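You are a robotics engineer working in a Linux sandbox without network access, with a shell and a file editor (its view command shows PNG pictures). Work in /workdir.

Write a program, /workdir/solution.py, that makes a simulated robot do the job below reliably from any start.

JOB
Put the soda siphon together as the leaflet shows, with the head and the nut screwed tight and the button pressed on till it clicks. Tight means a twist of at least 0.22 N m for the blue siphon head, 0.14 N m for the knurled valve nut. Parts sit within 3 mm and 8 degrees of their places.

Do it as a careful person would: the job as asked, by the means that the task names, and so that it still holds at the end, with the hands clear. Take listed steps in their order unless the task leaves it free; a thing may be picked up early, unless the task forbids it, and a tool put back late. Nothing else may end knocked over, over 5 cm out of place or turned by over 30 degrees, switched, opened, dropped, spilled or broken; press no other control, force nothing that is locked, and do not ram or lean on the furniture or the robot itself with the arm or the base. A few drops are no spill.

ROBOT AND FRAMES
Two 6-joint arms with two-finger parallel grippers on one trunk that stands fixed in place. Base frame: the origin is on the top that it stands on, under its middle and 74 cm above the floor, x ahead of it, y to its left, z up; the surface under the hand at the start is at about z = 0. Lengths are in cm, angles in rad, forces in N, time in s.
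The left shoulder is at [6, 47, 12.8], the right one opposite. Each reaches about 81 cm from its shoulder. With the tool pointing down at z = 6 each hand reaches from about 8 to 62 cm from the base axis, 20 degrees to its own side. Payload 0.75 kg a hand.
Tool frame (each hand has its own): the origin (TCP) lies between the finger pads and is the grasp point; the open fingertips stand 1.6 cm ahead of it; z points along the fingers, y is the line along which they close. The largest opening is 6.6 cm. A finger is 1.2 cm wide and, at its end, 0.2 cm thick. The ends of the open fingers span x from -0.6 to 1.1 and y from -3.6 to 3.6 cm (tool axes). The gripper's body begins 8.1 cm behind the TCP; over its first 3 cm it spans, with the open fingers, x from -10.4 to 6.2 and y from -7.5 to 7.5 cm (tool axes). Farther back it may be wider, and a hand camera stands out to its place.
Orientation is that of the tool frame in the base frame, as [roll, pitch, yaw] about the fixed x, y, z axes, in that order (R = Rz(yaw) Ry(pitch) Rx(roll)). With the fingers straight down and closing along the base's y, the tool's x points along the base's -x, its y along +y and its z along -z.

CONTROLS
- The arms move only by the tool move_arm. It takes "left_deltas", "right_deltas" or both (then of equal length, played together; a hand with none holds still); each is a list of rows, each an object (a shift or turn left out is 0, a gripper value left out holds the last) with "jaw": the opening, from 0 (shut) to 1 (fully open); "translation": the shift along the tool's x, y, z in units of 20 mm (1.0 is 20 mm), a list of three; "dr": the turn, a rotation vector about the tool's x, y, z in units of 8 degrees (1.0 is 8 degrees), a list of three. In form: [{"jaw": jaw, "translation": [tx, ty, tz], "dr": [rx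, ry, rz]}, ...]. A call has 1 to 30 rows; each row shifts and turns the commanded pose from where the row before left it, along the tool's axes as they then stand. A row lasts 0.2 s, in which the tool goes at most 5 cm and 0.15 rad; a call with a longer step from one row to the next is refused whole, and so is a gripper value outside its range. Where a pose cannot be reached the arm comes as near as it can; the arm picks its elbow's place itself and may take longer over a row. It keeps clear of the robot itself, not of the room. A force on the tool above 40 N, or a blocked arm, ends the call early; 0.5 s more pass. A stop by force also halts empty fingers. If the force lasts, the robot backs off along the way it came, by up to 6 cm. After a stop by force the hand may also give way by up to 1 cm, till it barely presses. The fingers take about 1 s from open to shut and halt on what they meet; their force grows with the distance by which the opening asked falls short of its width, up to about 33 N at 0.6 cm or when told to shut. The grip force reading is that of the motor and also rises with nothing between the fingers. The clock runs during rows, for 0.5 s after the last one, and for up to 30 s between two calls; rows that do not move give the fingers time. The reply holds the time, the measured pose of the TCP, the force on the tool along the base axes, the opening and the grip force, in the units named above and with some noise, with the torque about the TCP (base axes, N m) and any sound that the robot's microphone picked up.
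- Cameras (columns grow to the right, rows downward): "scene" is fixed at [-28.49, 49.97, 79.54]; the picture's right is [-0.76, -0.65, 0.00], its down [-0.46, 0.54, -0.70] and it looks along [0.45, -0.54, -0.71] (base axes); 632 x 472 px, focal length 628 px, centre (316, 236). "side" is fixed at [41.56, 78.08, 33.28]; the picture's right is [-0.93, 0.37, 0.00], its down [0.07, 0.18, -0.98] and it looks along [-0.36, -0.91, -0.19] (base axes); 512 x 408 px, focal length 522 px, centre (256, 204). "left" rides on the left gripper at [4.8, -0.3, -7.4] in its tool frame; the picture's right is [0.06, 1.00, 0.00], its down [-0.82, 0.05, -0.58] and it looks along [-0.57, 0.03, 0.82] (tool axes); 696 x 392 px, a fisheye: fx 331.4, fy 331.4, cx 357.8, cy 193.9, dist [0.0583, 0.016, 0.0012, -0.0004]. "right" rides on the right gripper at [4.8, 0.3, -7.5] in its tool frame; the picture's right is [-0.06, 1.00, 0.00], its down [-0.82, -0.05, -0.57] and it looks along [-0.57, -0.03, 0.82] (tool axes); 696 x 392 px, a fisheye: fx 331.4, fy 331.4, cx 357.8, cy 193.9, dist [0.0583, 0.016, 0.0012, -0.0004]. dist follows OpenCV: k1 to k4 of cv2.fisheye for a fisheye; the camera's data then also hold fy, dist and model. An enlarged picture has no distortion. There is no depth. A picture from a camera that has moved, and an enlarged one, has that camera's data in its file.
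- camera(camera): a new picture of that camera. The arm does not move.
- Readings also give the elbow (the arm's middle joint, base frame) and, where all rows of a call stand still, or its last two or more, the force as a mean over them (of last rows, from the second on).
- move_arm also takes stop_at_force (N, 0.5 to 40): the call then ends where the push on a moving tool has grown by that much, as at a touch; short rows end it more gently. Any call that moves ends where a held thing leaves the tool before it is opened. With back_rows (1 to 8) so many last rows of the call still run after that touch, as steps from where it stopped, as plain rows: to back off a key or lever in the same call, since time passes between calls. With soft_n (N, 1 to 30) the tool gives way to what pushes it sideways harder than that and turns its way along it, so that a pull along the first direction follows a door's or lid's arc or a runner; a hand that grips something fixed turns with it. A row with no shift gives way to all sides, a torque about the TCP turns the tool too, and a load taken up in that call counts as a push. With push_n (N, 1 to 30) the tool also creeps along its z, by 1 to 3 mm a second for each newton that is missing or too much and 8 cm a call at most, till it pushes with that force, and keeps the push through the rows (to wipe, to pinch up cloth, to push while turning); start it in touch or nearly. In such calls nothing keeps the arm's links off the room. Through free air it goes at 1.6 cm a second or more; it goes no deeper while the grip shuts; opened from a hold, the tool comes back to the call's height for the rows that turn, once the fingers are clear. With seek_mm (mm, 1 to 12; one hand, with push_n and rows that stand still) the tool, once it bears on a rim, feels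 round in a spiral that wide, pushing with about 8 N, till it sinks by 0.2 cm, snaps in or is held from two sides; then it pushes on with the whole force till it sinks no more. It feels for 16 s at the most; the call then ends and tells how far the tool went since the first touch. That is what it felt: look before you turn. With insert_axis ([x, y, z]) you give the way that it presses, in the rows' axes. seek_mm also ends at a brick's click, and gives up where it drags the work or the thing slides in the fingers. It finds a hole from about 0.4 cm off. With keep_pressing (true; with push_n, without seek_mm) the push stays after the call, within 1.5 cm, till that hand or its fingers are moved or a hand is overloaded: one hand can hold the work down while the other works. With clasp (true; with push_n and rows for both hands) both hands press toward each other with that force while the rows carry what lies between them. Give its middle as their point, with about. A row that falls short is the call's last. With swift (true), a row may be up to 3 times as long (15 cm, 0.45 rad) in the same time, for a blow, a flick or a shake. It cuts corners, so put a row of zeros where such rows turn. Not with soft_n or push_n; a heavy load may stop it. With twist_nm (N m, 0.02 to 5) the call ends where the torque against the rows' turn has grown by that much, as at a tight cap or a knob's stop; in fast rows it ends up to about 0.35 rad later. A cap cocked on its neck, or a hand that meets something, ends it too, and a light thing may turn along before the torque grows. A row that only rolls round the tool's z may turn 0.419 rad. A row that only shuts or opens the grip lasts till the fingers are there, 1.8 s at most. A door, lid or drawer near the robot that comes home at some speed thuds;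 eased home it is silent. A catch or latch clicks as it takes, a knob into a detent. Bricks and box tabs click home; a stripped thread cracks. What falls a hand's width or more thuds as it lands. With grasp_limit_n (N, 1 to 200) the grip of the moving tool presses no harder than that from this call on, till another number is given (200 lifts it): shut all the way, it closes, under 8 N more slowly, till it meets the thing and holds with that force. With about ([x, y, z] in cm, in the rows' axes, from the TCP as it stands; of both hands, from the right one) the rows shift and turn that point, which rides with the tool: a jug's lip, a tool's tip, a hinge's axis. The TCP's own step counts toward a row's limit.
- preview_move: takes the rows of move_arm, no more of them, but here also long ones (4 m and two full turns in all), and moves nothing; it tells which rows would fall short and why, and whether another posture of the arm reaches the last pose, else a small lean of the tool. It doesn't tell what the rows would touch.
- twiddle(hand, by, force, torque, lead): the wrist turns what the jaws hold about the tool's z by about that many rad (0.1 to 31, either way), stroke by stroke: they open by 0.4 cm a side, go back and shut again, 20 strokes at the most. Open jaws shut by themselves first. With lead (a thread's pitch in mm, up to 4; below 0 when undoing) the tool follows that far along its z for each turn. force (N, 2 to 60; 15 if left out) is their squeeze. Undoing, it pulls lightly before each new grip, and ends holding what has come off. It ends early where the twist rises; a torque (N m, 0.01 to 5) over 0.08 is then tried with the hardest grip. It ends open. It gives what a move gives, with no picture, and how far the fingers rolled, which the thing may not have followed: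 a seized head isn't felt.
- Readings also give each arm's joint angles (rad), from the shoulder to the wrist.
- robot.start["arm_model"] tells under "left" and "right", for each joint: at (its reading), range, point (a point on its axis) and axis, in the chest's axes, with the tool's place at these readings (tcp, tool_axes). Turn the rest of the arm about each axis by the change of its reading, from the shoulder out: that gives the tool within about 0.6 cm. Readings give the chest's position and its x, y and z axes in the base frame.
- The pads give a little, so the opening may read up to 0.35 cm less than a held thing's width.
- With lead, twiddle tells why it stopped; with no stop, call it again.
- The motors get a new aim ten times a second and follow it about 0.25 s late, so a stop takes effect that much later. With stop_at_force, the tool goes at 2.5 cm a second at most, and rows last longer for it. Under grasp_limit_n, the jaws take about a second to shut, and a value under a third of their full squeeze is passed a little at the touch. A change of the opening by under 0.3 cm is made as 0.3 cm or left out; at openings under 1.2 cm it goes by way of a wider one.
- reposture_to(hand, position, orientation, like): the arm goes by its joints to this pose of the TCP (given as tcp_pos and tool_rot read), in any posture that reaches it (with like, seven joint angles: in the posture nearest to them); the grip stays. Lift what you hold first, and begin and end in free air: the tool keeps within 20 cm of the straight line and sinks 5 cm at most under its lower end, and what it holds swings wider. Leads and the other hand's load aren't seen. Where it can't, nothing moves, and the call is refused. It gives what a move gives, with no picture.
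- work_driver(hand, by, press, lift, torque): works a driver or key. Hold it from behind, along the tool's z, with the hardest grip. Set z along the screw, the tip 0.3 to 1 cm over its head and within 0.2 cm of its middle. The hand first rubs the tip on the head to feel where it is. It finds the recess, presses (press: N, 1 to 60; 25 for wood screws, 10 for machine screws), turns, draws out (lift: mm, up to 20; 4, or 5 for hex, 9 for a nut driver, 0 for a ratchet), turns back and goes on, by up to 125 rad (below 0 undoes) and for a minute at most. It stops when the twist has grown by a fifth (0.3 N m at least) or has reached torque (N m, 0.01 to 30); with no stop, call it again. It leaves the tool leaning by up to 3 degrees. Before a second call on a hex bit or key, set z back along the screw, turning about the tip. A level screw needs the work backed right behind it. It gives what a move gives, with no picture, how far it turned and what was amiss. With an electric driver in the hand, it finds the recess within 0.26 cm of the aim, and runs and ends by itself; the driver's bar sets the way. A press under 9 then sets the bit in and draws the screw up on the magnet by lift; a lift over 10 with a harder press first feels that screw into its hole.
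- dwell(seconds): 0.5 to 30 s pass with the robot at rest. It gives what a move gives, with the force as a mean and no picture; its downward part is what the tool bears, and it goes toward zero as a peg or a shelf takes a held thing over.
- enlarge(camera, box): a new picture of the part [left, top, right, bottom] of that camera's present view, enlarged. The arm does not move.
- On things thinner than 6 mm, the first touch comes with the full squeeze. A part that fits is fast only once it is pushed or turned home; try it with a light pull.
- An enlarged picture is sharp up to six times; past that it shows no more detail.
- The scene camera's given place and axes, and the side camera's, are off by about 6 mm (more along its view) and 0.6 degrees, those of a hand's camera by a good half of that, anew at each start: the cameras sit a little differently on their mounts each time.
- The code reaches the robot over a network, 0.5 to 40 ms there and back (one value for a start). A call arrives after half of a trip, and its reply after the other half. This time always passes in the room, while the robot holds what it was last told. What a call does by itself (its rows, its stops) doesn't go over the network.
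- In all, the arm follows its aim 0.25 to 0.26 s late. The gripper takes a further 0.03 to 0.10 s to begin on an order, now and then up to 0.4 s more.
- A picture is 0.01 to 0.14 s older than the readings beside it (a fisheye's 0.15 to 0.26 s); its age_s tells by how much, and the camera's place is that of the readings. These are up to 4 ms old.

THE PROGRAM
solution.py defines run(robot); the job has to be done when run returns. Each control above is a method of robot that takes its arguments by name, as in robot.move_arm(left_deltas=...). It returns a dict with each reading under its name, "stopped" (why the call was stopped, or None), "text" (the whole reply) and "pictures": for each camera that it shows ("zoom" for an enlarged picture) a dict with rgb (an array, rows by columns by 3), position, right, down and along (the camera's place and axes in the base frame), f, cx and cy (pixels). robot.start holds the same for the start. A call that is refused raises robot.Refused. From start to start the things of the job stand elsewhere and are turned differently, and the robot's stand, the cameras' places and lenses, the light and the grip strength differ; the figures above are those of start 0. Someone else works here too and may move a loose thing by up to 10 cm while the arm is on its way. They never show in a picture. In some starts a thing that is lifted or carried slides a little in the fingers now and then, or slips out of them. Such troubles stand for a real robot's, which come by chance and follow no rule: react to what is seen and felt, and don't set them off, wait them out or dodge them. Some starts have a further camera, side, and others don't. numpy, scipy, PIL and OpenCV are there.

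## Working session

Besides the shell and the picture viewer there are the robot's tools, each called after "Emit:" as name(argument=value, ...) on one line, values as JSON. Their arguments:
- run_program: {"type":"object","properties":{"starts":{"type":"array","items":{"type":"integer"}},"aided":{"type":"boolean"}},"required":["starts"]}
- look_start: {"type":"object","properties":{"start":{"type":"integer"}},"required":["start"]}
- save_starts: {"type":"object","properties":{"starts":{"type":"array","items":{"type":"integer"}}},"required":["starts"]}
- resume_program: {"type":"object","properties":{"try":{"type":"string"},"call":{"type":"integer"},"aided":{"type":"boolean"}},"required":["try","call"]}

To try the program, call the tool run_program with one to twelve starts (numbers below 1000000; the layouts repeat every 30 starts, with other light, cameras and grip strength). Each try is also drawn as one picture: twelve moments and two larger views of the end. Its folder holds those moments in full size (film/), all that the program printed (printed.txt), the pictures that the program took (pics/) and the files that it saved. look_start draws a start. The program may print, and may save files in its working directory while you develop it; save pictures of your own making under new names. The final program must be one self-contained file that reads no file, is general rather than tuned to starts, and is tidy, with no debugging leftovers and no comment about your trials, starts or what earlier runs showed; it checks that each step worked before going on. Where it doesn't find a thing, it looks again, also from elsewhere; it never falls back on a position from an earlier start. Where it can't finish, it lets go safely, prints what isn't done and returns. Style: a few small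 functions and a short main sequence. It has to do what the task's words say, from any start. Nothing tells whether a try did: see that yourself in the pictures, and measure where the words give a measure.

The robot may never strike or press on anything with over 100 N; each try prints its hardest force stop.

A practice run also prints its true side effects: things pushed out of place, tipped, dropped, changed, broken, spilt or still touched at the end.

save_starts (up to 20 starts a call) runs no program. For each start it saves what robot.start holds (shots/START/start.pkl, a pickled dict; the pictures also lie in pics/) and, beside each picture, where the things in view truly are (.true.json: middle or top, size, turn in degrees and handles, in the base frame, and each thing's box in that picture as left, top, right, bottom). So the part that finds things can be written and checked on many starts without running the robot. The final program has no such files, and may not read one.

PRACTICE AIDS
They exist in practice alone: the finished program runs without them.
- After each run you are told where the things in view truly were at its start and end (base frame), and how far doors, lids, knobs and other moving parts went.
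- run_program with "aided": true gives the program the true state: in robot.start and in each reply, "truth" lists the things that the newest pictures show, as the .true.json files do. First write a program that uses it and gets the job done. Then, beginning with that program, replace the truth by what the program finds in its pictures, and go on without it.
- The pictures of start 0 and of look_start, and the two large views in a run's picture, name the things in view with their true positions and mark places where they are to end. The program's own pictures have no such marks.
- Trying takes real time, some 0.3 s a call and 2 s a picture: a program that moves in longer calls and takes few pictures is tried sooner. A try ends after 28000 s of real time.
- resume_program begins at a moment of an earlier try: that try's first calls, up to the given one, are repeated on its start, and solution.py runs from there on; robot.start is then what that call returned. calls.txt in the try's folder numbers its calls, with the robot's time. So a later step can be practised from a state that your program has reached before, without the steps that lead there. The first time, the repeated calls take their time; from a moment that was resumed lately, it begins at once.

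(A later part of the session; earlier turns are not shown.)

```bash
cd /workdir; grep PROBE runs/047_start116/out.txt | cut -c1-260 | head -60; cat dev/probe.py; cat src/07*.py
```

```text
PROBE 1.35 3.0 -1.57 0 | right hand would fall short: row 15, 16, 17, 18, 19, 20, 21, 22, 23, 24, 25, 26, 27, 28 (row 15: the arm would meet the robot's body; short by 0.5 cm and 0.0 rad; no clear posture reaches the last pose from here)
PROBE 1.35 3.0 -1.57 0.35 | right hand would fall short: row 15, 16, 17, 18, 19, 20, 21, 22, 23, 24, 25, 26, 27, 28 (row 15: the arm would meet the robot's body; short by 0.5 cm and 0.0 rad; no clear posture reaches the last pose from here)
PROBE 1.35 3.0 -1.57 -0.35 | right hand would fall short: row 15, 16, 17, 18, 19, 20, 21, 22, 23, 24, 25, 26, 27, 28 (row 15: the arm would meet the robot's body; short by 0.4 cm and 0.0 rad; no clear posture reaches the last pose from here)
PROBE 1.35 3.0 -1.57 0.7 | right hand would fall short: row 13, 14, 15, 16, 17, 18, 19, 20, 21, 22, 23, 24, 25, 26, 27, 28 (row 13: the arm would meet the robot's body; short by 0.4 cm and 0.0 rad; no clear posture reaches the last pose from here)
PROBE 1.35 3.0 -1.57 -0.7 | right hand would fall short: row 13, 14, 15, 16, 17, 18, 19, 20, 21, 22, 23, 24, 25, 26, 27, 28 (row 13: the arm would meet the robot's body; short by 0.4 cm and 0.0 rad; no clear posture reaches the last pose from here)
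PROBE 1.35 3.0 -1.57 0.92 | right hand would fall short: row 13, 14, 15, 16, 17, 18, 19, 20, 21, 22, 23, 24, 25, 26, 27, 28 (row 13: the arm would meet the robot's body; short by 0.6 cm and 0.0 rad; no clear posture reaches the last pose from here)
PROBE 1.35 3.0 1.57 0 | right hand would fall short: row 15, 16, 17, 18, 19, 20, 21, 22, 23, 24, 25, 26, 27, 28 (row 15: the arm would meet the robot's body; short by 0.5 cm and 0.0 rad; no clear posture reaches the last pose from here)
PROBE 1.35 3.0 1.57 0.35 | right hand would fall short: row 15, 16, 17, 18, 19, 20, 21, 22, 23, 24, 25, 26, 27, 28 (row 15: the arm would meet the robot's body; short by 0.4 cm and 0.0 rad; no clear posture reaches the last pose from here)
PROBE 1.35 3.0 1.57 -0.35 | right hand would fall short: row 15, 16, 17, 18, 19, 20, 21, 22, 23, 24, 25, 26, 27, 28 (row 15: the arm would meet the robot's body; short by 0.5 cm and 0.0 rad; no clear posture reaches the last pose from here)
PROBE 1.35 3.0 1.57 0.7 | right hand would fall short: row 13, 14, 15, 16, 17, 18, 19, 20, 21, 22, 23, 24, 25, 26, 27, 28 (row 13: the arm would meet the robot's body; short by 0.4 cm and 0.0 rad; no clear posture reaches the last pose from here)
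PROBE 1.35 3.0 1.57 -0.7 | right hand would fall short: row 13, 14, 15, 16, 17, 18, 19, 20, 21, 22, 23, 24, 25, 26, 27, 28 (row 13: the arm would meet the robot's body; short by 0.5 cm and 0.0 rad; no clear posture reaches the last pose from here)
PROBE 1.35 3.0 1.57 0.92 | right hand would fall short: row 13, 14, 15, 16, 17, 18, 19, 20, 21, 22, 23, 24, 25, 26, 27, 28 (row 13: the arm would meet the robot's body; short by 0.4 cm and 0.0 rad; no clear posture reaches the last pose from here)
PROBE 1.35 3.0 -1.2 0 | right hand would fall short: row 15, 16, 17, 18, 19, 20, 21, 22, 23, 24, 25, 26, 27, 28 (row 15: the arm would meet the robot's body; short by 0.7 cm and 0.0 rad; no clear posture reaches the last pose from here)
PROBE 1.35 3.0 -1.2 0.35 | right hand would fall short: row 13, 14, 15, 16, 17, 18, 19, 20, 21, 22, 23, 24, 25, 26, 27, 28 (row 13: the arm would meet the robot's body; short by 0.6 cm and 0.0 rad; no clear posture reaches the last pose from here)
PROBE 1.35 3.0 -1.2 -0.35 | right hand would fall short: row 16, 17, 18, 19, 20, 21, 22, 23, 24, 25, 26, 27, 28 (row 16: the arm would meet the robot's body; short by 0.4 cm and 0.0 rad; no clear posture reaches the last pose from here)
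PROBE 1.35 3.0 -1.2 0.7 | right hand would fall short: row 8, 9, 10, 11, 12, 13, 14, 15, 16, 17, 18, 19, 20, 21, 22, 23, 24, 25, 26, 27, 28 (row 8: the arm would meet the robot's body; short by 0.4 cm and 0.0 rad; no clear posture reaches the last pose from he
PROBE 1.35 3.0 -1.2 -0.7 | right hand would fall short: row 17, 18, 19, 20, 21, 22, 23, 24, 25, 26, 27, 28 (row 17: the arm would meet the robot's body; short by 0.5 cm and 0.0 rad; no clear posture reaches the last pose from here)
PROBE 1.35 3.0 -1.2 0.92 | right hand would fall short: row 8, 9, 10, 11, 12, 13, 14, 15, 16, 17, 18, 19, 20, 21, 22, 23, 24, 25, 26, 27, 28 (row 8: the arm would meet the robot's body; short by 0.7 cm and 0.0 rad; no clear posture reaches the last pose from h
PROBE 1.35 3.0 1.2 0 | right hand would fall short: row 15, 16, 17, 18, 19, 20, 21, 22, 23, 24, 25, 26, 27, 28 (row 15: the arm would meet the robot's body; short by 0.5 cm and 0.0 rad; no clear posture reaches the last pose from here)
PROBE 1.35 3.0 1.2 0.35 | right hand would fall short: row 13, 14, 15, 16, 17, 18, 19, 20, 21, 22, 23, 24, 25, 26, 27, 28 (row 13: the arm would meet the robot's body; short by 0.5 cm and 0.0 rad; no clear posture reaches the last pose from here)
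PROBE 1.35 3.0 1.2 -0.35 | right hand would fall short: row 15, 16, 17, 18, 19, 20, 21, 22, 23, 24, 25, 26, 27, 28 (row 15: the arm would meet the robot's body; short by 0.3 cm and 0.0 rad; no clear posture reaches the last pose from here)
PROBE 1.35 3.0 1.2 0.7 | right hand would fall short: row 9, 10, 11, 12, 13, 14, 15, 16, 17, 18, 19, 20, 21, 22, 23, 24, 25, 26, 27, 28 (row 9: the arm would meet the robot's body; short by 0.7 cm and 0.0 rad; no clear posture reaches the last pose from here)
PROBE 1.35 3.0 1.2 -0.7 | right hand would fall short: row 16, 17, 18, 19, 20, 21, 22, 23, 24, 25, 26, 27, 28 (row 16: the arm would meet the robot's body; short by 0.3 cm and 0.0 rad; no clear posture reaches the last pose from here)
PROBE 1.35 3.0 1.2 0.92 | right hand would fall short: row 8, 9, 10, 11, 12, 13, 14, 15, 16, 17, 18, 19, 20, 21, 22, 23, 24, 25, 26, 27, 28 (row 8: the arm would meet the robot's body; short by 0.7 cm and 0.0 rad; no clear posture reaches the last pose from he
PROBE 1.35 3.0 -2.0 0 | right hand would fall short: row 15, 16, 17, 18, 19, 20, 21, 22, 23, 24, 25, 26, 27, 28 (row 15: the arm would meet the robot's body; short by 0.5 cm and 0.0 rad; no clear posture reaches the last pose from here)
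PROBE 1.35 3.0 -2.0 0.35 | right hand would fall short: row 16, 17, 18, 19, 20, 21, 22, 23, 24, 25, 26, 27, 28 (row 16: the arm would meet the robot's body; short by 0.5 cm and 0.0 rad; no clear posture reaches the last pose from here)
PROBE 1.35 3.0 -2.0 -0.35 | right hand would fall short: row 13, 14, 15, 16, 17, 18, 19, 20, 21, 22, 23, 24, 25, 26, 27, 28 (row 13: the arm would meet the robot's body; short by 0.4 cm and 0.0 rad; no clear posture reaches the last pose from here)
PROBE 1.35 3.0 -2.0 0.7 | right hand would fall short: row 17, 18, 19, 20, 21, 22, 23, 24, 25, 26, 27, 28 (row 17: the arm would meet the robot's body; short by 0.3 cm and 0.0 rad; no clear posture reaches the last pose from here)
PROBE 1.35 3.0 -2.0 -0.7 | right hand would fall short: row 9, 10, 11, 12, 13, 14, 15, 16, 17, 18, 19, 20, 21, 22, 23, 24, 25, 26, 27, 28 (row 9: the arm would meet the robot's body; short by 0.8 cm and 0.0 rad; no clear posture reaches the last pose from here
PROBE 1.35 3.0 -2.0 0.92 | right hand would fall short: row 18, 19, 20, 21, 22, 23, 24, 25, 26, 27, 28 (row 18: the arm would meet the robot's body; short by 0.5 cm and 0.0 rad; no clear posture reaches the last pose from here)
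PROBE 1.35 3.0 2.0 0 | right hand would fall short: row 15, 16, 17, 18, 19, 20, 21, 22, 23, 24, 25, 26, 27, 28 (row 15: the arm would meet the robot's body; short by 0.4 cm and 0.0 rad; no clear posture reaches the last pose from here)
PROBE 1.35 3.0 2.0 0.35 | right hand would fall short: row 17, 18, 19, 20, 21, 22, 23, 24, 25, 26, 27, 28 (row 17: the arm would meet the robot's body; short by 0.8 cm and 0.0 rad; no clear posture reaches the last pose from here)
PROBE 1.35 3.0 2.0 -0.35 | right hand would fall short: row 13, 14, 15, 16, 17, 18, 19, 20, 21, 22, 23, 24, 25, 26, 27, 28 (row 13: the arm would meet the robot's body; short by 0.6 cm and 0.0 rad; no clear posture reaches the last pose from here)
PROBE 1.35 3.0 2.0 0.7 | right hand would fall short: row 18, 19, 20, 21, 22, 23, 24, 25, 26, 27, 28 (row 18: the arm would meet the robot's body; short by 0.7 cm and 0.0 rad; no clear posture reaches the last pose from here)
PROBE 1.35 3.0 2.0 -0.7 | right hand would fall short: row 8, 9, 10, 11, 12, 13, 14, 15, 16, 17, 18, 19, 20, 21, 22, 23, 24, 25, 26, 27, 28 (row 8: the arm would meet the robot's body; short by 0.7 cm and 0.0 rad; no clear posture reaches the last pose from he
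PROBE 1.35 3.0 2.0 0.92 | right hand would fall short: row 19, 20, 21, 22, 23, 24, 25, 26, 27, 28 (row 19: the arm would meet the robot's body; short by 0.9 cm and 0.0 rad; no clear posture reaches the last pose from here)
PROBE 1.35 3.0 0 0 | right hand would fall short: row 22, 23, 24, 25, 26, 27, 28 (row 22: the arm would meet the robot's body; short by 0.7 cm and 0.0 rad; no clear posture reaches the last pose from here)
PROBE 1.35 3.0 0 0.35 | right hand would fall short: row 11, 12, 13, 14, 15, 16, 17, 18, 19, 20, 21, 22, 23, 24, 25, 26, 27, 28 (row 11: the arm would meet the robot's body; short by 0.7 cm and 0.0 rad; no clear posture reaches the last pose from here)
PROBE 1.35 3.0 0 -0.35 | right hand would fall short: row 25, 26, 27, 28 (row 25: the arm would meet the robot's body; short by 0.5 cm and 0.0 rad; no clear posture reaches the last pose from here)
PROBE 1.35 3.0 0 0.7 | right hand would fall short: row 7, 8, 9, 10, 11, 12, 13, 14, 15, 16, 17, 18, 19, 20, 21, 22, 23, 24, 25, 26, 27, 28 (row 7: the arm would meet the robot's body; short by 0.4 cm and 0.0 rad; no clear posture reaches the last pose from he
PROBE 1.35 3.0 0 -0.7 | right hand would fall short: row 25, 26, 27, 28 (row 25: the arm would meet the robot's body; short by 0.6 cm and 0.0 rad; no clear posture reaches the last pose from here)
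PROBE 1.35 3.0 0 0.92 | right hand would fall short: row 1, 2, 3, 4, 5, 6, 7, 8, 9, 10, 11, 12, 13, 14, 15, 16, 17, 18, 19, 20, 21, 22, 23, 24, 25, 26, 27, 28 (row 1: the arm can't take that pose from this posture; short by 2.4 cm and 0.209 rad; no clear postu
PROBE 1.35 3.0 2.9 0 | right hand would fall short: row 20, 21, 22, 23, 24, 25, 26, 27, 28 (row 20: the arm would meet the robot's body; short by 0.6 cm and 0.0 rad; no clear posture reaches the last pose from here)
PROBE 1.35 3.0 2.9 0.35 | right hand would fall short: row 24, 25, 26, 27, 28 (row 24: the arm would meet the robot's body; short by 0.8 cm and 0.0 rad; no clear posture reaches the last pose from here)
PROBE 1.35 3.0 2.9 -0.35 | right hand would fall short: row 1, 2, 3, 4, 5, 6, 7, 8, 9, 10, 11, 12, 13, 14, 15, 16, 17, 18, 19, 20, 21, 22, 23, 24, 25, 26, 27, 28 (row 1: the arm would meet the robot's body; short by 0.3 cm and 0.052 rad; no clear posture reach
PROBE 1.35 3.0 2.9 0.7 | right hand would fall short: row 24, 25, 26, 27, 28 (row 24: the arm would meet the robot's body; short by 0.6 cm and 0.017 rad; no clear posture reaches the last pose from here)
PROBE 1.35 3.0 2.9 -0.7 | right hand would fall short: row 1, 2, 3, 4, 5, 6, 7, 8, 9, 10, 11, 12, 13, 14, 15, 16, 17, 18, 19, 20, 21, 22, 23, 24, 25, 26, 27, 28 (row 1: the arm would meet the robot's body; short by 1.9 cm and 0.401 rad; no clear posture reache
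PROBE 1.35 3.0 2.9 0.92 | right hand would fall short: row 17, 18, 19, 20, 21, 22, 23, 24, 25, 26, 27, 28 (row 17: joint 6 at its end (1 is at the shoulder); short by 0.6 cm and 0.017 rad; no clear posture reaches the last pose from here)
def experiment(robot):
    arm=Arm(robot,'right'); S=SHOULDER['right']; res=[]
    arm.reposture(arm.aim)
    arm.follow(arm.swing_path(arm.goal, inverse('right',*stance_pose('right',[1.35,26,14,0.5,0]))))
    first=True
    for b in (1.35,):
      for z in (3.0,):
        for swivel in (-1.57,1.57,-1.2,1.2,-2.0,2.0,0,2.9):
            for lean in (0,0.35,-0.35,0.7,-0.7,0.92):
                rs=np.arange(23,9,-0.5); poses=[stance_pose('right',[b,r,z,swivel,lean]) for r in rs]
                p0,R0=arm.pose; rows=[]
                for p1,R1 in poses:
                    rows.append({"translation": (R0.T @ (p1 - p0) / 2).tolist(),"dr": (np.degrees(turn_vector(R0.T @ R1)) / 8).tolist()}); p0,R0=p1,R1
                try: r=robot.preview_move(right_deltas=rows)
                except robot.Refused as e: continue
                log('PROBE',b,z,swivel,lean,'|',r['text'][:600].replace('\n',' / '))
                if first: log({k:v for k,v in r.items() if k!='pictures'}); first=False
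# ---------------------------------------------------------------- keeping clear of things

def balls_along(start, end, radius, spacing=2.5):
    points = np.linspace(start, end, int(np.linalg.norm(np.subtract(end, start)) / spacing) + 2)
    return np.c_[points, np.full(len(points), radius)]


MAST = np.vstack([[0, 0, 2.5, 5.7], [0, 0, 6.5, 4.5], balls_along((0, 0, 8), (-14, 0, 50), 2.5)])
PLINTH = np.vstack([[*(z * UP + 9.3 * way), 2.1] for way in circle(UP, 24) for z in (2.0, 6.5)]
                   + [[0, 0, 11, 7], balls_along((-9, 0, 2), (-15, 0, 2), 8)])
PLINTHS = np.vstack([PLINTH + [*shoulder[:2], 0, 0] for shoulder in SHOULDER.values()])
FINGER_BOXES = np.array([[(-0.6, -0.8, 0.0), (1.1, 0.8, 1.6)], [(-1.2, -1.6, -2.0), (1.7, 1.6, 0.0)],
                         [(-1.8, -2.4, -4.0), (2.1, 2.4, -2.0)], [(-2.3, -3.2, -6.0), (2.5, 3.2, -4.0)],
                         [(-2.7, -4.0, -8.1), (2.7, 4.0, -6.0)]])  # tool frame, with the fingers shut
BODY_BOXES = np.array([[(-4, -7.5, -11.5), (4, 7.5, -8.1)], [(-4, -4, -23), (4, 4, -8.1)],
                       [(0, -1.7, -9.5), (6.4, 1.7, -6.2)], [(-10.4, -3, -14), (0, 3, -8.1)],
                       [(-13, -3, -15), (0, 3, -10.5)]])
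HAND_BOXES = np.vstack([FINGER_BOXES + np.array([[0, -OPEN / 2, 0], [0, OPEN / 2, 0]]), BODY_BOXES])
HAND_MIDDLES, HAND_HALVES = HAND_BOXES.mean(axis=1), np.diff(HAND_BOXES, axis=1)[:, 0] / 2


def arm_balls(arm):
    p, R, joints, _ = chain(arm.side, arm.q)
    return np.vstack([balls_along(joints[1], joints[2], 5, 4), balls_along(joints[2], joints[3], 5, 4),
                      balls_along(joints[3], p, 5, 4), [*(p + R @ [-2, 0, -11]), 11]])


def block_balls(tube, pin):
    """Balls that fill the block in which the dip tube and the pin stand."""
    R = about_z(bearing(tube - pin))
    return np.array([[*(at_height((tube + pin) / 2, z) + R @ [x, y, 0]), 1.3]
                     for x in np.linspace(-4.8, 4.8, 7) for y in (-1.8, 0, 1.8) for z in (1.0, 3.0)])


def wood_seen(views, plan):
    """For each place on the plan, how many views show it, and how many of them show wood there."""
    return sum(view.sample(np.dstack([view.arm.unhidden, view.arm.unhidden * colour(view, "wood")]), plan.grid)
               for view in views).transpose(2, 0, 1)


def table_end(views, side):
    """How far out to one side the wood goes; a wall may stand there."""
    plan = Plan(1.0, (19, -70), (33, 70.5))
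    seen, wood = wood_seen([view for view in views if view.arm.side == side], plan).sum(axis=2)
    out = plan.y[:, 0] * np.sign(SHOULDER[side][1])
    bare = out[(out > 56) & (wood < 0.5 * seen + 0.1)]
    return bare.min() - 1 if len(bare) else 57.0


def leaflet_balls(views):
    """Balls over what hides the wood at the table's far and near side, taken to slope up like the leaflet."""
    plan = Plan(1.0, (-22, -42), (58, 42))
    seen, wood = wood_seen(views, plan)
    covered = ndimage.binary_opening(wood < 0.2 * seen + 0.01, np.ones((14, 4)))
    depth = np.cumsum(covered & (plan.x > 24), axis=1) + np.cumsum((covered & (plan.x < -6))[:, ::-1], axis=1)[:, ::-1]
    height = np.minimum(1.4 * ndimage.maximum_filter(depth, (3, 1)), 28)
    tops = np.stack([plan.x, plan.y, height - 1.5], axis=-1)[::2][height[::2] > 0]
    tops = tops[np.abs(tops[:, 0] - 15) < 40]
    return np.c_[tops, np.full(len(tops), 1.2)]


def segment_distance(points, start, end):
    along = np.clip((points - start) @ (end - start) / np.sum((end - start) ** 2), 0, 1)
    return np.linalg.norm(points - start - along[:, None] * (end - start), axis=1)


def clearance(arm, q, balls, held=None):
    """The least gap from the arm, and the part in its hand, to the balls, the table and the wall."""
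    if q is None:
        return -np.inf
    p, R, joints, _ = chain(arm.side, q)
    balls = balls[np.linalg.norm(balls[:, :3] - (p + joints[3]) / 2, axis=1) < 32]
    local = (balls[:, :3] - p) @ R
    gaps = np.linalg.norm(np.maximum(np.abs(local[:, None] - HAND_MIDDLES) - HAND_HALVES, 0), axis=-1).min(axis=1)
    gaps = np.minimum(gaps, segment_distance(balls[:, :3], joints[2], joints[3]) - 4)
    if held is not None:
        radius, height = held.polar(local)
        widest = 6.0 if held.name == "head" else held.shape.radius
        beyond = np.maximum([radius - widest, np.abs(height - held.height / 2) - held.height / 2], 0)
        gaps = np.minimum(gaps, np.hypot(*beyond) + 0.7)
    table = (p[2] + HAND_MIDDLES @ R[2] - HAND_HALVES @ np.abs(R[2]))[3:].min()
    wall = arm.wall - max(abs(joints[2, 1]) + 6, abs(joints[3, 1]) + 10, abs(p[1]) + 13)
    return min((gaps - balls[:, 3]).min(initial=9), table, wall)


def leg(side, start, end, speed):
    """Joint angles, row by row, from one stance to another; None if the joints don't allow it."""
    change = end - start
    length = np.linalg.norm([change[0] * max(start[1], end[1]), change[1], change[2]])
    path = []
    for f in eased(max(length / (0.2 * speed), np.hypot(change[0] + change[3], change[4]) / 0.12)):
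        q = inverse(side, *stance_pose(side, start + change * f))
        if not within_limits(q) or q[4] < 0.2 or path and np.abs(q - path[-1]).max() > 0.4:
            return None
        path.append(q)
    return path


def raised(side, numbers, z):
    """The stance at least z high, drawn in as far as that needs."""
    numbers = np.array([*numbers[:2], max(z, numbers[2]), *numbers[3:]])
    while numbers[1] > 15 and posture(side, *stance_pose(side, numbers)) is None:
        numbers[1] -= 2
    return numbers


def detours(side, start, end, laden):
    """Lists of stances to pass on the way, the more direct ones first. A laden hand goes round things if it can."""
    random, lowest = np.random.default_rng(0), min(start[2], end[2])

    def aside(z):
        return raised(side, start + (end - start) * random.random(5) + random.normal(0, [0.2, 8, 0, 0, 0]), z)

    yield []
    for _ in range(40 * laden):
        yield from ([aside(lowest)], [aside(lowest), aside(lowest)])
    for z in np.arange(lowest + 3, 44, 3):
        up, over = raised(side, start, z), raised(side, end, z)
        yield from ([raised(side, (start + end) / 2, z)], [up], [over], [up, over])
        for stop in [aside(z) for _ in range(12)]:
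            yield from ([stop], [up, stop, over])


def route(arm, p, R, balls, speed):
    """Joint angles, row by row, that take the tool to a pose and keep clear of the balls; None if there are none."""
    side, last = arm.side, inverse(arm.side, p, R)
    if last is None:
        return None
    start, end = stance(side, *forward(side, arm.goal)), stance(side, p, R)
    ends = [clearance(arm, q, balls, arm.held) for q in (arm.goal, last)]
    bend = min(least_bend(arm.held is not None and arm.held.name == "bottle"), arm.goal[2], last[2]) - 0.05
    for margin, straightest in ((2.0, bend), (1.0, bend), (0.3, bend - 0.3)):
        for stops in detours(side, start, end, arm.held is not None):
            stops = [start, *stops, end]
            legs = [leg(side, a, b, speed) for a, b in zip(stops, stops[1:]) if np.abs(a - b).max() > 1e-6]
            if None in legs:
                continue
            path = sum(legs, [])
            needs = np.minimum(margin, np.minimum(ends[0] - 0.2 + 0.15 * np.arange(len(path)),
                                                  ends[1] - 0.2 + 0.15 * np.arange(len(path))[::-1]))
            if all(q[2] > straightest and clearance(arm, q, balls, arm.held) > need for q, need in zip(path, needs)):
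                return path or [arm.goal]
    return None
```

```bash
cd /workdir; cat src/08*.py; cat t17.py
```

```text
# ---------------------------------------------------------------- looking, picking up and putting down

SEATS = {"bottle": 0.0, "tube": 1.5, "seal": 17.95, "head": 16.0, "pin": 20.2, "nut": 21.4, "button": 23.87}
GRIP_HEIGHT = {"bottle": 16.2, "tube": 17.45, "seal": 0.72, "head": 1.35, "pin": 3.7, "nut": 1.1, "button": 0.95}
GRIP_WIDTH = {"bottle": 3.5, "tube": 1.2, "seal": 2.6, "head": 4.8, "pin": 0.6, "nut": 3.1, "button": 2.6}
PADS = np.array([0.0, 0.0, 1.0])  # where a part is gripped, tool frame
BLOCK_TOP = 4.0
IN_BLOCK = {"tube": 0.4, "pin": BLOCK_TOP}  # heights at which these stand in their block
LYING = {"tube": (1.51, 0.5), "seal": (1.57, 1.5), "head": (1.83, 3.1), "pin": (1.57, 0.56), "nut": (1.57, 1.56),
         "button": (1.57, 1.3)}  # tilt, and height of the underside's middle
TABLE = Plan(0.5, (-10, -42), (46, 42))
COLOURS = {"tube": "pale", "seal": "red", "head": "blue", "pin": "brass", "nut": "pale", "button": "red"}


class Bench:
    """The two arms, and what is known of the things on the table."""

    def __init__(self, robot):
        self.arms = [Arm(robot, side) for side in SHOULDER]
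        self.main, self.helper = self.arms
        self.fixtures = np.vstack([MAST, PLINTHS])
        self.parts = {}
        self.spout = None  # the way it points, once the head is on
        self.rise = 0.0  # how much higher than it should be the main hand feels the stack
        self.slack = 0.0  # by how much the things are taken to be larger
        self.misses = []  # the last grips that came to nothing: side, place, tool's axes

    def other(self, arm):
        return self.arms[1 - self.arms.index(arm)]

    def imagined(self, without=None, slack=0.0):
        """A copy to plan with, that lacks a part or takes all things to be larger."""
        trial = copy.copy(self)
        trial.parts = {name: part for name, part in self.parts.items() if name != without}
        trial.slack += slack
        return trial

    def balls(self, without=None):
        balls = [part.balls() for name, part in self.parts.items() if name != without]
        return np.vstack([self.fixtures, *balls]) + [0, 0, 0, self.slack]

    def back_off(self, arm):
        """Takes a hand straight out from among things: up with a part in it, otherwise back along the fingers."""
        (p, R), balls = forward(arm.side, arm.goal), self.balls()
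        if clearance(arm, arm.goal, balls, arm.held) < 0.3:
            ends = p + np.arange(22)[:, None] * (-R[:, 2] if arm.held is None else UP)
            gaps = [clearance(arm, inverse(arm.side, end, R), balls, arm.held) for end in ends]
            arm.line(ends[np.argmax(np.minimum(gaps, 1.0))], speed=6)

    def move(self, arm, p, R, speed):
        self.back_off(arm)
        path = route(arm, p, R, np.vstack([self.balls(), arm_balls(self.other(arm))]), speed)
        if path is None:
            raise Trouble(f"the {arm.side} arm has no clear way to {np.round(p, 1)}")
        arm.follow(path)

    def park(self, arm):
        if np.abs(arm.goal - PARK).max() > 0.01:
            self.move(arm, *forward(arm.side, PARK), 14)

    def travel(self, arm, p, R, speed=14):
        self.park(self.other(arm))
        self.move(arm, p, R, speed)
        arm.reposture(arm.aim)


def sweep(arm, aside):
    """Pictures of the table from high up, with the joints in widely different postures."""
    views = []
    for q in SURVEY + [aside, 0, 0, 0, 0, 0]:
        arm.follow(arm.swing_path(arm.goal, q))
        arm.send([arm.aim])
        views.append(arm.look())
    arm.follow(arm.swing_path(arm.goal, PARK))
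    learn_colours(arm, views)
    return views


def locate(bench, views):
    """Notes roughly where all things are; tells whether the views show them all. The pin shares a block with the
    tube, and blue right by the head is not the bottle's foot."""
    bench.parts, bench.fixtures = {}, np.vstack([MAST, PLINTHS, leaflet_balls(views)])
    for name, looks in LOOKS.items():
        places = [place for place in open_places(bench, views, name, looks, TABLE)
                  if (name != "pin" or apart(place, bench.parts["tube"].p) < 8.5)
                  and (name != "bottle" or apart(place, bench.parts["head"].p) > 8.0)]
        if not places:
            return False
        bench.parts[name] = Part(name, at_height(places[0], IN_BLOCK.get(name, 0.0)))
    bench.fixtures = np.vstack([bench.fixtures, block_balls(bench.parts["tube"].p, bench.parts["pin"].p)])
    return True


def survey(bench):
    """Calibrates both arms, finds all things roughly, and makes the arm nearer to the dip tube the main one."""
    views = []
    for arm in bench.arms:
        arm.reposture(arm.aim)
        arm.follow(arm.swing_path(arm.goal, PARK))
    for aside in (0.0, -0.12, -0.24):
        views += [view for arm in bench.arms for view in sweep(arm, aside)]
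        if calibrate(bench.arms, views) and locate(bench, views):
            bench.main = min(bench.arms, key=lambda arm: apart(SHOULDER[arm.side], bench.parts["tube"].p))
            bench.helper = bench.other(bench.main)
            bench.main.wall, bench.helper.wall = np.inf, table_end(views, bench.helper.side)
            return
    raise Trouble("the things on the table can't be made out")


def open_places(bench, views, name, looks, plan):
    """The likeliest places of a part where nothing else stands, and something bears it; the best first."""
    others = [(part.middle, part.shape.radius + SHAPES[name].radius)
              for part in bench.parts.values() if part.name != name]

    def solid(point, share):
        middles, radii = bench.fixtures[:, :3], bench.fixtures[:, 3]
        return point[2] < 0 or np.any(np.linalg.norm(middles - point, axis=1) < share * radii)

    return [place for place, likeness in likely_places(views, looks, plan, 6)
            if likeness > 0.01 and all(apart(place, middle) > 0.8 * room for middle, room in others)
            and solid(place - UP, 1.2) and not solid(place + UP, 0.8)]


def resting_poses(part, place):
    """The ways in which a part may stand or lie at a place; the first is the usual one."""
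    name, on_block = part.name, part.name in IN_BLOCK and place[2] > 3
    if on_block or name != "tube":
        yield Part(name, at_height(place, IN_BLOCK[name] if on_block else 0.0), layers=part.layers)
    if name in ("nut", "button"):
        yield Part(name, at_height(place, part.height), -UP)
    if name in LYING and not (on_block and name == "tube"):
        tilt, z = LYING[name]
        for heading in np.arange(12) * np.pi / 6:
            axis = about_z(heading) @ about_y(tilt) @ UP
            foot = place - (0.92 if name == "tube" else 0.42) * part.height * axis
            yield Part(name, at_height(foot, z + BLOCK_TOP * on_block), axis)


def toppled(part):
    return part.name == "bottle" and part.lying


def focus(part):
    """The point to enlarge round, and how widely."""
    if toppled(part):
        return part.at(11.0), 20.0
    if part.name in ("bottle", "tube"):
        return part.at(part.height - 1.5), 7.0
    return part.middle, 2.5 + 1.3 * max(part.height, 2 * part.shape.radius)


def refit(view, part, blockers, shift=0.5, swivel=0.1):
    """Fits a part that rests somewhere near where it is thought to."""
    freedom = loose([shift, shift, 0.1], [0.03, 0.03, swivel]) if part.lying else loose([shift, shift, 0.04])
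    return fit(view, part, freedom, blockers, focus(part)[0])


def confirmed(view, part, least_quality):
    """Whether a fitted part is really there, by its edges and its colour."""
    if part.quality < least_quality or part.name not in COLOURS:
        return part.quality >= least_quality
    inside = [part.at(z) + 0.7 * r * circle(part.axis, 6) for r, z in part.shape.corners if r > 0]
    tinted = np.dstack([colour(view, COLOURS[part.name]), np.ones(view.rgb.shape[:2], np.float32)])
    tint, shown = view.sample(tinted, np.array(inside)).sum(axis=(0, 1))
    return tint > 0.35 * shown


def find_spout(view, part):
    """The way the head's spout points: that in which the picture is the most like steel."""
    ways = circle(part.axis, 72)
    lines = np.array([part.spout_line(way) for way in ways])
    steel = view.sample(colour(view, "pale") * view.arm.unhidden, lines).mean(axis=1) * (lines[..., 2].min(axis=1) > 0)
    return ways[np.argmax(ndimage.gaussian_filter1d(steel, 1.5, mode="wrap"))]


def viewpoint(bench, name, point, wanted_distance, wanted_swivel):
    """A hand and a pose from which it looks down for a part at a point, as nearly as wanted as there is room for.
    A hand with a part in it does the looking itself, and keeps that part above the point."""
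    options, balls, others = [], bench.balls(), bench.balls(without=name)
    arms = [arm for arm in bench.arms if arm.held is not None] or bench.arms
    for arm, swivel, lean, distance in itertools.product(arms, np.arange(-3, 4) * 0.8, (0, -0.4, 0.4), (11, 16, 22)):
        R = pointing(bearing(point - SHOULDER[arm.side]) + swivel, lean)
        p = point - R @ [-0.2 * distance, 0, distance]
        sight = segment_distance(others[:, :3], p + R @ [4.8, 0, -7.4], point) - others[:, 3]
        hidden = (sight < 1.5) & (np.hypot(*(others[:, :2] - point[:2]).T) > 5)
        low = arm.held is not None and arm.held.moved(R, p).lowest < point[2] + 3
        if not low and not hidden.any() and clearance(arm, posture(arm.side, p, R), balls) > 2:
            effort = (abs(swivel - wanted_swivel) / 2 + abs(distance - wanted_distance) / 10 + 2 * abs(lean)
                      + max(apart(point, SHOULDER[arm.side]) - 45, 0) / 5 + 0.5 * (arm is bench.helper))
            options.append((effort, arm, p, R))
    return min(options, key=lambda option: option[0])[1:] if options else None


def identify(bench, view, guesses):
    """The best of the guesses at a part, fitted to a view; None unless it is really there, clear of the other parts."""
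    others = [part for name, part in bench.parts.items() if name != guesses[0].name]
    fits = [refit(view, guess, [Fingers(view.arm), *others], 0.7, 0.2) for guess in guesses]
    log("find", guesses[0].name, P.n, guesses[0].p, [(float(round(f.quality, 2)), float(round(f.tilt, 1))) for f in sorted(fits, key=lambda f: -f.quality)[:3]])
    best = max(fits, key=lambda part: part.quality + 0.05 * (part.tilt < 0.5))
    taken = any(np.linalg.norm(other.middle - best.middle) < 1.0 for other in others)
    return best if confirmed(view, best, 0.5 if best.lying else 0.4) and not taken else None


def candidates(bench, name, views, looks, plan, count):
    """For each of the likeliest places of a part, the ways in which it may rest there."""
    poses = [resting_poses(bench.parts[name], place) for place in open_places(bench, views, name, looks, plan)[:count]]
    fallen = fallen_bottle(views, plan) if name == "bottle" else []
    return [[bottle] for bottle in fallen] + [list(ways) for ways in poses]


def guesses_near(bench, name, point, view):
    """Ways for a part to rest at a point, and then at the places round about that the view suggests."""
    yield list(resting_poses(bench.parts[name], point))
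    for z in (BLOCK_TOP, 0.0) if name == "pin" else (0.0,):
        yield from candidates(bench, name, [view], CLOSE_LOOKS[name], Plan(0.4, point[:2] - 14, point[:2] + 14, z), 2)


def look_for(bench, name, point):
    """Looks closely at a point and round about it; returns the part as it stands or lies there, or None."""
    for wanted in ((11, 0.0), (22, 1.6), (16, -1.6)):
        standpoint = viewpoint(bench, name, point, *wanted)
        if standpoint is None:
            break
        arm = standpoint[0]
        bench.travel(*standpoint)
        wide = arm.look()
        for guesses in guesses_near(bench, name, point, wide):
            part = identify(bench, arm.zoom(*focus(guesses[0])), guesses)
            if part:
                log("found", name, part.p, part.axis, round(part.quality, 2), terr(part))
                if "head" in part.layers:
                    bench.spout = find_spout(wide, part)
                    part.spout = bench.spout if name == "head" else None
                return part
    return None


def overview(bench):
    """New pictures of the whole table, by the empty hands, from above the highest stack."""
    views = []
    for arm, q in itertools.product(bench.arms, SURVEY):
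        if arm.held is None:
            bench.travel(arm, *stance_pose(arm.side, raised(arm.side, stance(arm.side, *forward(arm.side, q)), 31)))
            views.append(arm.look())
    return views


def search_points(bench, name):
    """Where to look for a part: at its last place, and then wherever new pictures of the whole table suggest."""
    yield focus(bench.parts[name])[0]
    for guesses in candidates(bench, name, overview(bench), FALLEN_LOOKS[name], TABLE, 3):
        yield focus(guesses[0])[0]


def find(bench, name):
    """Notes where a part is now, and returns it."""
    for point in search_points(bench, name):
        part = look_for(bench, name, point)
        if part is not None:
            bench.parts[name] = part
            return part
    raise Trouble(f"the {name} is not to be found")


def grip_pose(part, heading, lean=0.0, lower=0.0):
    """The tool's pose for taking a part, if need be that much nearer to its foot than usual."""
    R, point = pointing(heading, lean), part.at(GRIP_HEIGHT[part.name] - lower)
    dip = 0.6 * np.cos(lean) + max(0.85 * np.sin(lean), -0.6 * np.sin(lean))  # of the fingertips below that point
    z = max(point[2] + (dip - 0.6) * (part.tilt < 0.5), BLOCK_TOP * (part.lowest > 3) + dip + 0.12)
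    return at_height(point, z) - R @ PADS, R


def righting_leans(part):
    """As far as the tool can lean either way at a part on the table."""
    return (-0.72, 0.92) if part.name == "head" else (-0.7, 0.85)


def standoff(part):
    """From how far back along the fingers a part is approached."""
    return 8.5 if part.name == "head" else 5.0


def lift(part):
    """How far a part is raised to get it off the table or out of its block."""
    return (15.0 if toppled(part) else 6.5 if part.name == "tube" else 3.0) * UP


def best_heading(bench, arm, part, lean, lower=0.0):
    """The heading in which the arm best takes a part at this lean; None if there is no room for any."""
    outward, balls, options = bearing(part.p - SHOULDER[arm.side]), bench.balls(without=part.name), []
    if part.lying:
        footward = lean in righting_leans(part) or toppled(part)
        headings = [bearing(part.axis) + turn for turn in (0, np.pi) if not footward or lean * np.cos(turn) <= 0]
    else:
        headings = [heading for heading in outward + np.arange(-18, 19) * np.pi / 20
                    if part.spout is None or abs(pointing(heading)[:, 1] @ part.spout) < 0.4]
    for heading in headings:
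        p, R = grip_pose(part, heading, lean, lower)
        gap = np.inf
        for shift in (0, lift(part), -standoff(part) / 2 * R[:, 2], -standoff(part) * R[:, 2]):
            if gap > 0.35:
                gap = min(gap, clearance(arm, posture(arm.side, p + shift, R, part.name == "bottle"), balls))
        missed = any(side == arm.side and apart(place, p) < 1 and np.abs(axes - R).max() < 0.25
                     for side, place, axes in bench.misses)
        if gap > 0.35 and not missed:
            options.append((min(gap, 2.5) - 0.3 * abs(wrap(heading - outward)), heading))
    return max(options)[1] if options else None


def in_hand(part, p, R):
    return part.moved(R.T, -R.T @ p)


def lifted(part, p, R):
    """How a part is in the hand once it is off the table: a fallen bottle hangs upright by then."""
    if toppled(part):
        part = Part("bottle", p + R @ PADS - (GRIP_HEIGHT["bottle"] + 0.5) * UP, layers=part.layers)
    return in_hand(part, p, R)


def upright_lean(held):
    """The lean of the tool at which the part in it is upright."""
    return np.arctan2(-held.axis[0], -held.axis[2])


def grip(arm, part, p, R):
    arm.line(p, R, speed=4)
    arm.settle(0.1, 3)
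    show(arm, "at grip")
    arm.squeeze = 12 if part.name == "seal" or toppled(part) else 200
    if arm.jaws(0) > GRIP_WIDTH[part.name] + 0.45:  # fingertips that rub on the table are held back
        arm.line(arm.pose[0] + 0.12 * UP, speed=4)
        arm.jaws(0)
    if abs(arm.opening - GRIP_WIDTH[part.name]) > 0.45:
        raise Trouble(f"the fingers missed the {part.name}")
    show(arm, "gripped")
    held = in_hand(part, *arm.pose)
    arm.held = held.moved(np.eye(3), [0, -held.at(held.polar(PADS)[1])[1], 0])


def pick(bench, arm, name, heading, lean, lower=0.0):
    """Takes a part up, looking at it again on the way down."""
    part = seen = bench.parts[name]
    p, R = grip_pose(part, heading, lean, lower)
    bench.travel(arm, p - standoff(part) * R[:, 2], R)
    for last in (False, True):
        point, span = focus(seen)
        view = arm.zoom(point - lower * seen.axis, span)
        seen = refit(view, seen.moved(np.eye(3), (part.p - seen.p) * UP), [Fingers(arm)], 0.4)
        log("pick", name, P.n, arm.side, round(heading, 2), lean, seen.p, seen.p - part.p, round(seen.quality, 2), terr(seen))
        if not confirmed(view, seen, 0.3 if name == "bottle" else 0.4):
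            raise Trouble(f"the {name} is no longer where it was")
        swivel = wrap(bearing(seen.axis) - bearing(part.axis)) if part.lying else 0
        p, R = grip_pose(seen, heading + swivel, lean, lower)
        if not last:
            arm.line(p - standoff(part) / 2 * R[:, 2], R, speed=6)
            arm.send([arm.aim])
    bench.misses = bench.misses[-1:] + [(arm.side, p, R)]
    grip(arm, seen, p, R)
    bench.misses = []
    arm.load, arm.source = 5.5 if name == "bottle" else 0.0, (bench.parts.pop(name).moved(np.eye(3), seen.p - part.p), R)
    arm.line(p + lift(part), speed=4)
    if toppled(part):  # the light grip has let it swing
        arm.squeeze, arm.held = 200, lifted(part, p, R)
        arm.jaws(0)
        arm.source = settled(arm.carried), R
    show(arm, "lifted")


def let_go(arm, back):
    """Opens the hand where it is, and draws it back along the fingers."""
    arm.ease_off()
    arm.held = None
    arm.jaws(OPEN)
    p, R = arm.pose
    arm.line(p - back * R[:, 2])


def settled(part):
    """The part as it comes to rest when let go on the table."""
    if part.tilt > 0.5:
        return part
    spout = None if part.spout is None else unit(part.spout * [1, 1, 0])
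    return Part(part.name, at_height(part.p, IN_BLOCK.get(part.name, 0.0)), UP, part.layers, spout)


def put(bench, arm, p, R):
    held = arm.held
    bench.travel(arm, p + lift(held.moved(R, p)), R, speed=10)
    arm.line(p + 0.5 * UP, speed=4)
    arm.load = 0.0
    arm.press(7, p[2] - 0.1)
    show(arm, "put")
    bench.parts[held.name] = settled(arm.carried)
    let_go(arm, standoff(held))


def put_back(bench, arm):
    part, R = arm.source
    put(bench, arm, part.p - R @ arm.held.p, R)


def holds(part):
    """The ways to take a part to move it: the tool's lean and, for a fallen tube, how far down its shaft."""
    if part.tilt < 0.5 or toppled(part):
        return [(lean,) for lean in (0, 0.3, -0.3, 0.55, -0.55)]
    leans = righting_leans(part) + ((0, 0.35, -0.35, 0.65, -0.65) if part.lying else ())
    return [(lean,) for lean in leans] + [(0, 8.0), (0, 15.5)] * (part.name == "tube")


def fitting_holds(part):
    """The ways to take a part to fit it. The parts from the block are not stood up on the table first."""
    if part.tilt < 0.5:
        return [(0,)]
    return [righting_leans(part)[1:]] if part.name in IN_BLOCK else []


def takeable(bench, part, arms, ways):
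    return any(best_heading(bench, arm, part, *hold) is not None for hold in ways for arm in arms)


def accessible(bench, part):
    """Whether some hand gets at a part; a part that stands in the block is left to the main hand."""
    if part.name in IN_BLOCK and not part.lying:
        return takeable(bench, part, [bench.main], fitting_holds(part))
    return takeable(bench, part, bench.arms, holds(part))


def within_reach(bench, bottle):
    """Whether the bottle stands where the main hand can work and turn over it."""
    farthest, reach = 41 if "tube" in bottle.layers else 35, apart(bottle.p, SHOULDER[bench.main.side])
    return not bottle.lying and 25 < reach < farthest and apart(bottle.p, (-3, 0)) > 16.5


def ready(bench, part):
    """Whether the main arm can take a part to fit it. The bottle has to be within reach instead,
    and to leave room for each other part to be taken when its turn comes."""
    if part.name != "bottle":
        return takeable(bench, part, [bench.main], fitting_holds(part))
    if not within_reach(bench, part):
        return False
    trial = bench.imagined()
    stack = trial.parts["bottle"] = Part("bottle", part.p, layers=part.layers)
    for name in [name for name in SEATS if name in trial.parts][1:]:
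        if not accessible(trial, trial.parts[name]) and accessible(trial.imagined(without="bottle"), trial.parts[name]):
            return False
        stack.layers[trial.parts.pop(name).name] = SEATS[name]
    return True


def unreadiness(bench, part):
    """0 for a part that is ready, or can be stood up, with room to spare; 0.4 if just so; otherwise 1."""
    rightable = part.lying and part.name not in IN_BLOCK and not toppled(part)
    for slack, grade in ((1.0, 0.0), (0.25, 0.4)):
        trial = bench.imagined(slack=slack)
        if ready(trial, part) or rightable and takeable(trial, part, bench.arms, holds(part)[:2]):
            return grade
    return 1.0


def spot_faults(bench, part, spots):
    """How ill each spot suits a part: by crowding, by lying off the main arm's best range, and by being far."""
    balls = bench.balls(without=part.name)
    balls = balls[balls[:, 2] - balls[:, 3] < 6]
    room = (np.linalg.norm(spots[:, None, :2] - balls[:, :2], axis=-1) - balls[:, 3]).min(axis=1)
    reach, way, middle = (np.linalg.norm((spots - point)[:, :2], axis=1)
                          for point in (SHOULDER[bench.main.side], part.p, [17, 0, 0]))
    if part.name == "bottle":
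        faults = np.maximum(11 - room, 0) + np.maximum(np.abs(reach - 31) - 3, 0) + 0.6 * np.maximum(19 - middle, 0)
        return faults + 0.05 * way + 100 * (room < 6.3)
    needed = 6.5 if part.name == "head" else 4.0
    return np.maximum(needed + 3 - room, 0) + np.maximum(np.abs(reach - 38) - 10, 0) + 0.2 * way + 100 * (room < needed)


def setting_poses(bench, arm, held, spot, lean):
    """The poses in which the arm has room to set what it holds down on a spot, at this lean."""
    balls, long = bench.balls(without=held.name), held if held.name == "tube" else None
    for swivel in sorted(np.arange(-5, 6) * 0.5, key=abs):
        R = pointing(bearing(spot - SHOULDER[arm.side]) + swivel, lean)
        turned = held.moved(R, 0)
        p = at_height(spot - turned.middle, -turned.lowest)
        if all(clearance(arm, posture(arm.side, p + shift, R, held.name == "bottle"), balls, long) > 1
               for shift in (0, 3 * UP, -standoff(held) * R[:, 2])):
            yield p, R


def passable(bench, arm, held, start, end):
    """Whether there is a way to carry a part from one pose to just over another."""
    trial = copy.copy(arm)
    trial.held, trial.goal = held, inverse(arm.side, *start)
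    p, R = end
    return route(trial, p + lift(held.moved(R, p)), R, bench.balls(without=held.name), 14) is not None


def best_move(bench, part):
    """The best way to set a part down so that it is ready, or nearer to being so: the arm, its grip and last pose.
    Where no hand has room to take the part, it cuts that fine."""
    cramped = bench.imagined(slack=0.0 if accessible(bench, part) else -0.7)
    spots = Plan(1.5, (2, -36), (28, 37)).grid.reshape(-1, 3)
    faults, best, tested = spot_faults(bench, part, spots), (np.inf,), {}
    for hold, arm in itertools.product(holds(part), bench.arms):
        heading, lean = best_heading(cramped, arm, part, *hold), hold[0]
        if heading is None:
            continue
        pose = grip_pose(part, heading, *hold)
        held, gap = lifted(part, *pose), clearance(arm, posture(arm.side, *pose), bench.balls(without=part.name))
        end_lean = np.clip(upright_lean(held), *righting_leans(part))
        lying = abs(end_lean - upright_lean(held)) > 0.25 or part.name in IN_BLOCK
        reach = np.linalg.norm((spots - SHOULDER[arm.side])[:, :2], axis=1)
        costs = faults + np.maximum(reach - 47, 0) + 3 * abs(lean) + 6 * max(1.2 - gap, 0) + 40 * lying
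        for k in np.argsort(costs)[:150]:
            if costs[k] >= best[0]:
                break
            poses = setting_poses(bench, arm, held, spots[k], lean if lying and part.lying else end_lean)
            for p, R in itertools.islice(poses, 1 + 10 * lying):
                if lying or (k, lying) not in tested:
                    tested[k, lying] = unreadiness(bench, settled(held.moved(R, p)))
                cost = costs[k] + tested[k, lying] * (20 + 20 * (apart(spots[k], part.middle) < 5))
                if cost < best[0] and passable(bench, arm, held, (pose[0] + lift(part), pose[1]), (p, R)):
                    best = cost, arm, (heading, *hold), (p, R)
    if len(best) == 1:
        raise Trouble(f"neither arm has room to move the {part.name}")
    return best[1:]


def shift(bench, part):
    """Moves a part to a better place or, where no hand gets at it, what is in the way."""
    if not accessible(bench, part):
        obstacles = [other for name, other in bench.parts.items()
                     if other is not part and name not in IN_BLOCK and "head" not in list(other.layers)[1:]
                     and accessible(bench.imagined(without=name), part) and accessible(bench, other)]
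        if obstacles:
            part = find(bench, obstacles[-1].name)
    arm, hold, pose = best_move(bench, part)
    log("move", part.name, arm.side, hold, pose[0], stance(arm.side, *pose))
    pick(bench, arm, part.name, *hold)
    put(bench, arm, *pose)


def bring(bench, name):
    """Finds a part, and moves it till it stands ready for the main arm."""
    for attempt in range(5):
        part = find(bench, name)
        if name != "bottle":
            done = ready(bench, part)
        else:
            done = within_reach(bench, part) if attempt else unreadiness(bench, part) == 0
        if done:
            return part
        shift(bench, part)
    raise Trouble(f"the {name} can't be brought to the main arm")


def fetch(bench, name):
    part = bring(bench, name)
    hold = fitting_holds(part)[0]
    pick(bench, bench.main, name, best_heading(bench, bench.main, part, *hold), *hold)

__name__='x'
exec(open('t16.py').read())
for n in (26,):
    b=make(n,np.random.default_rng(0)); part=b.parts['head']; arm=b.helper
    print(n,part.p,part.axis,'r',apart(part.p,SHOULDER[arm.side]))
    for lean in leans(part):
        for turn_ in (0,np.pi):
            pass
            h=bearing(part.axis)+turn_; p,R=grip_pose(part,h,lean); s=''
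            for sh in (0, 3 * UP,-standoff(part) * R[:, 2]):
                q=inverse(arm.side,p+sh,R); ok=posture(arm.side,p+sh,R) is not None
                oth=np.vstack([o.balls() for k,o in b.parts.items() if k!='head'])
                w=arm.wall; arm.wall=99
                s+=f" | {'ok' if ok else 'NO'+str(q)} pl {clearance(arm,q,PLINTHS):.1f} oth {clearance(arm,q,oth):.1f}"; arm.wall=w; s+=f" wall {clearance(arm,q,oth[:0]):.1f}"
            print('  ',lean,'sw %.1f'%stance(arm.side,p,R)[3],s)
for z in (37.45,30,26):
    print(z,[r for r in np.arange(15,55,.5) if posture('left',SHOULDER['left']*[1,1,0]+[0,-r,z],pointing(-1.2)) is not None][::1][-1], inverse('left',SHOULDER['left']*[1,1,0]+[0,-36,z],pointing(-1.2)))
```

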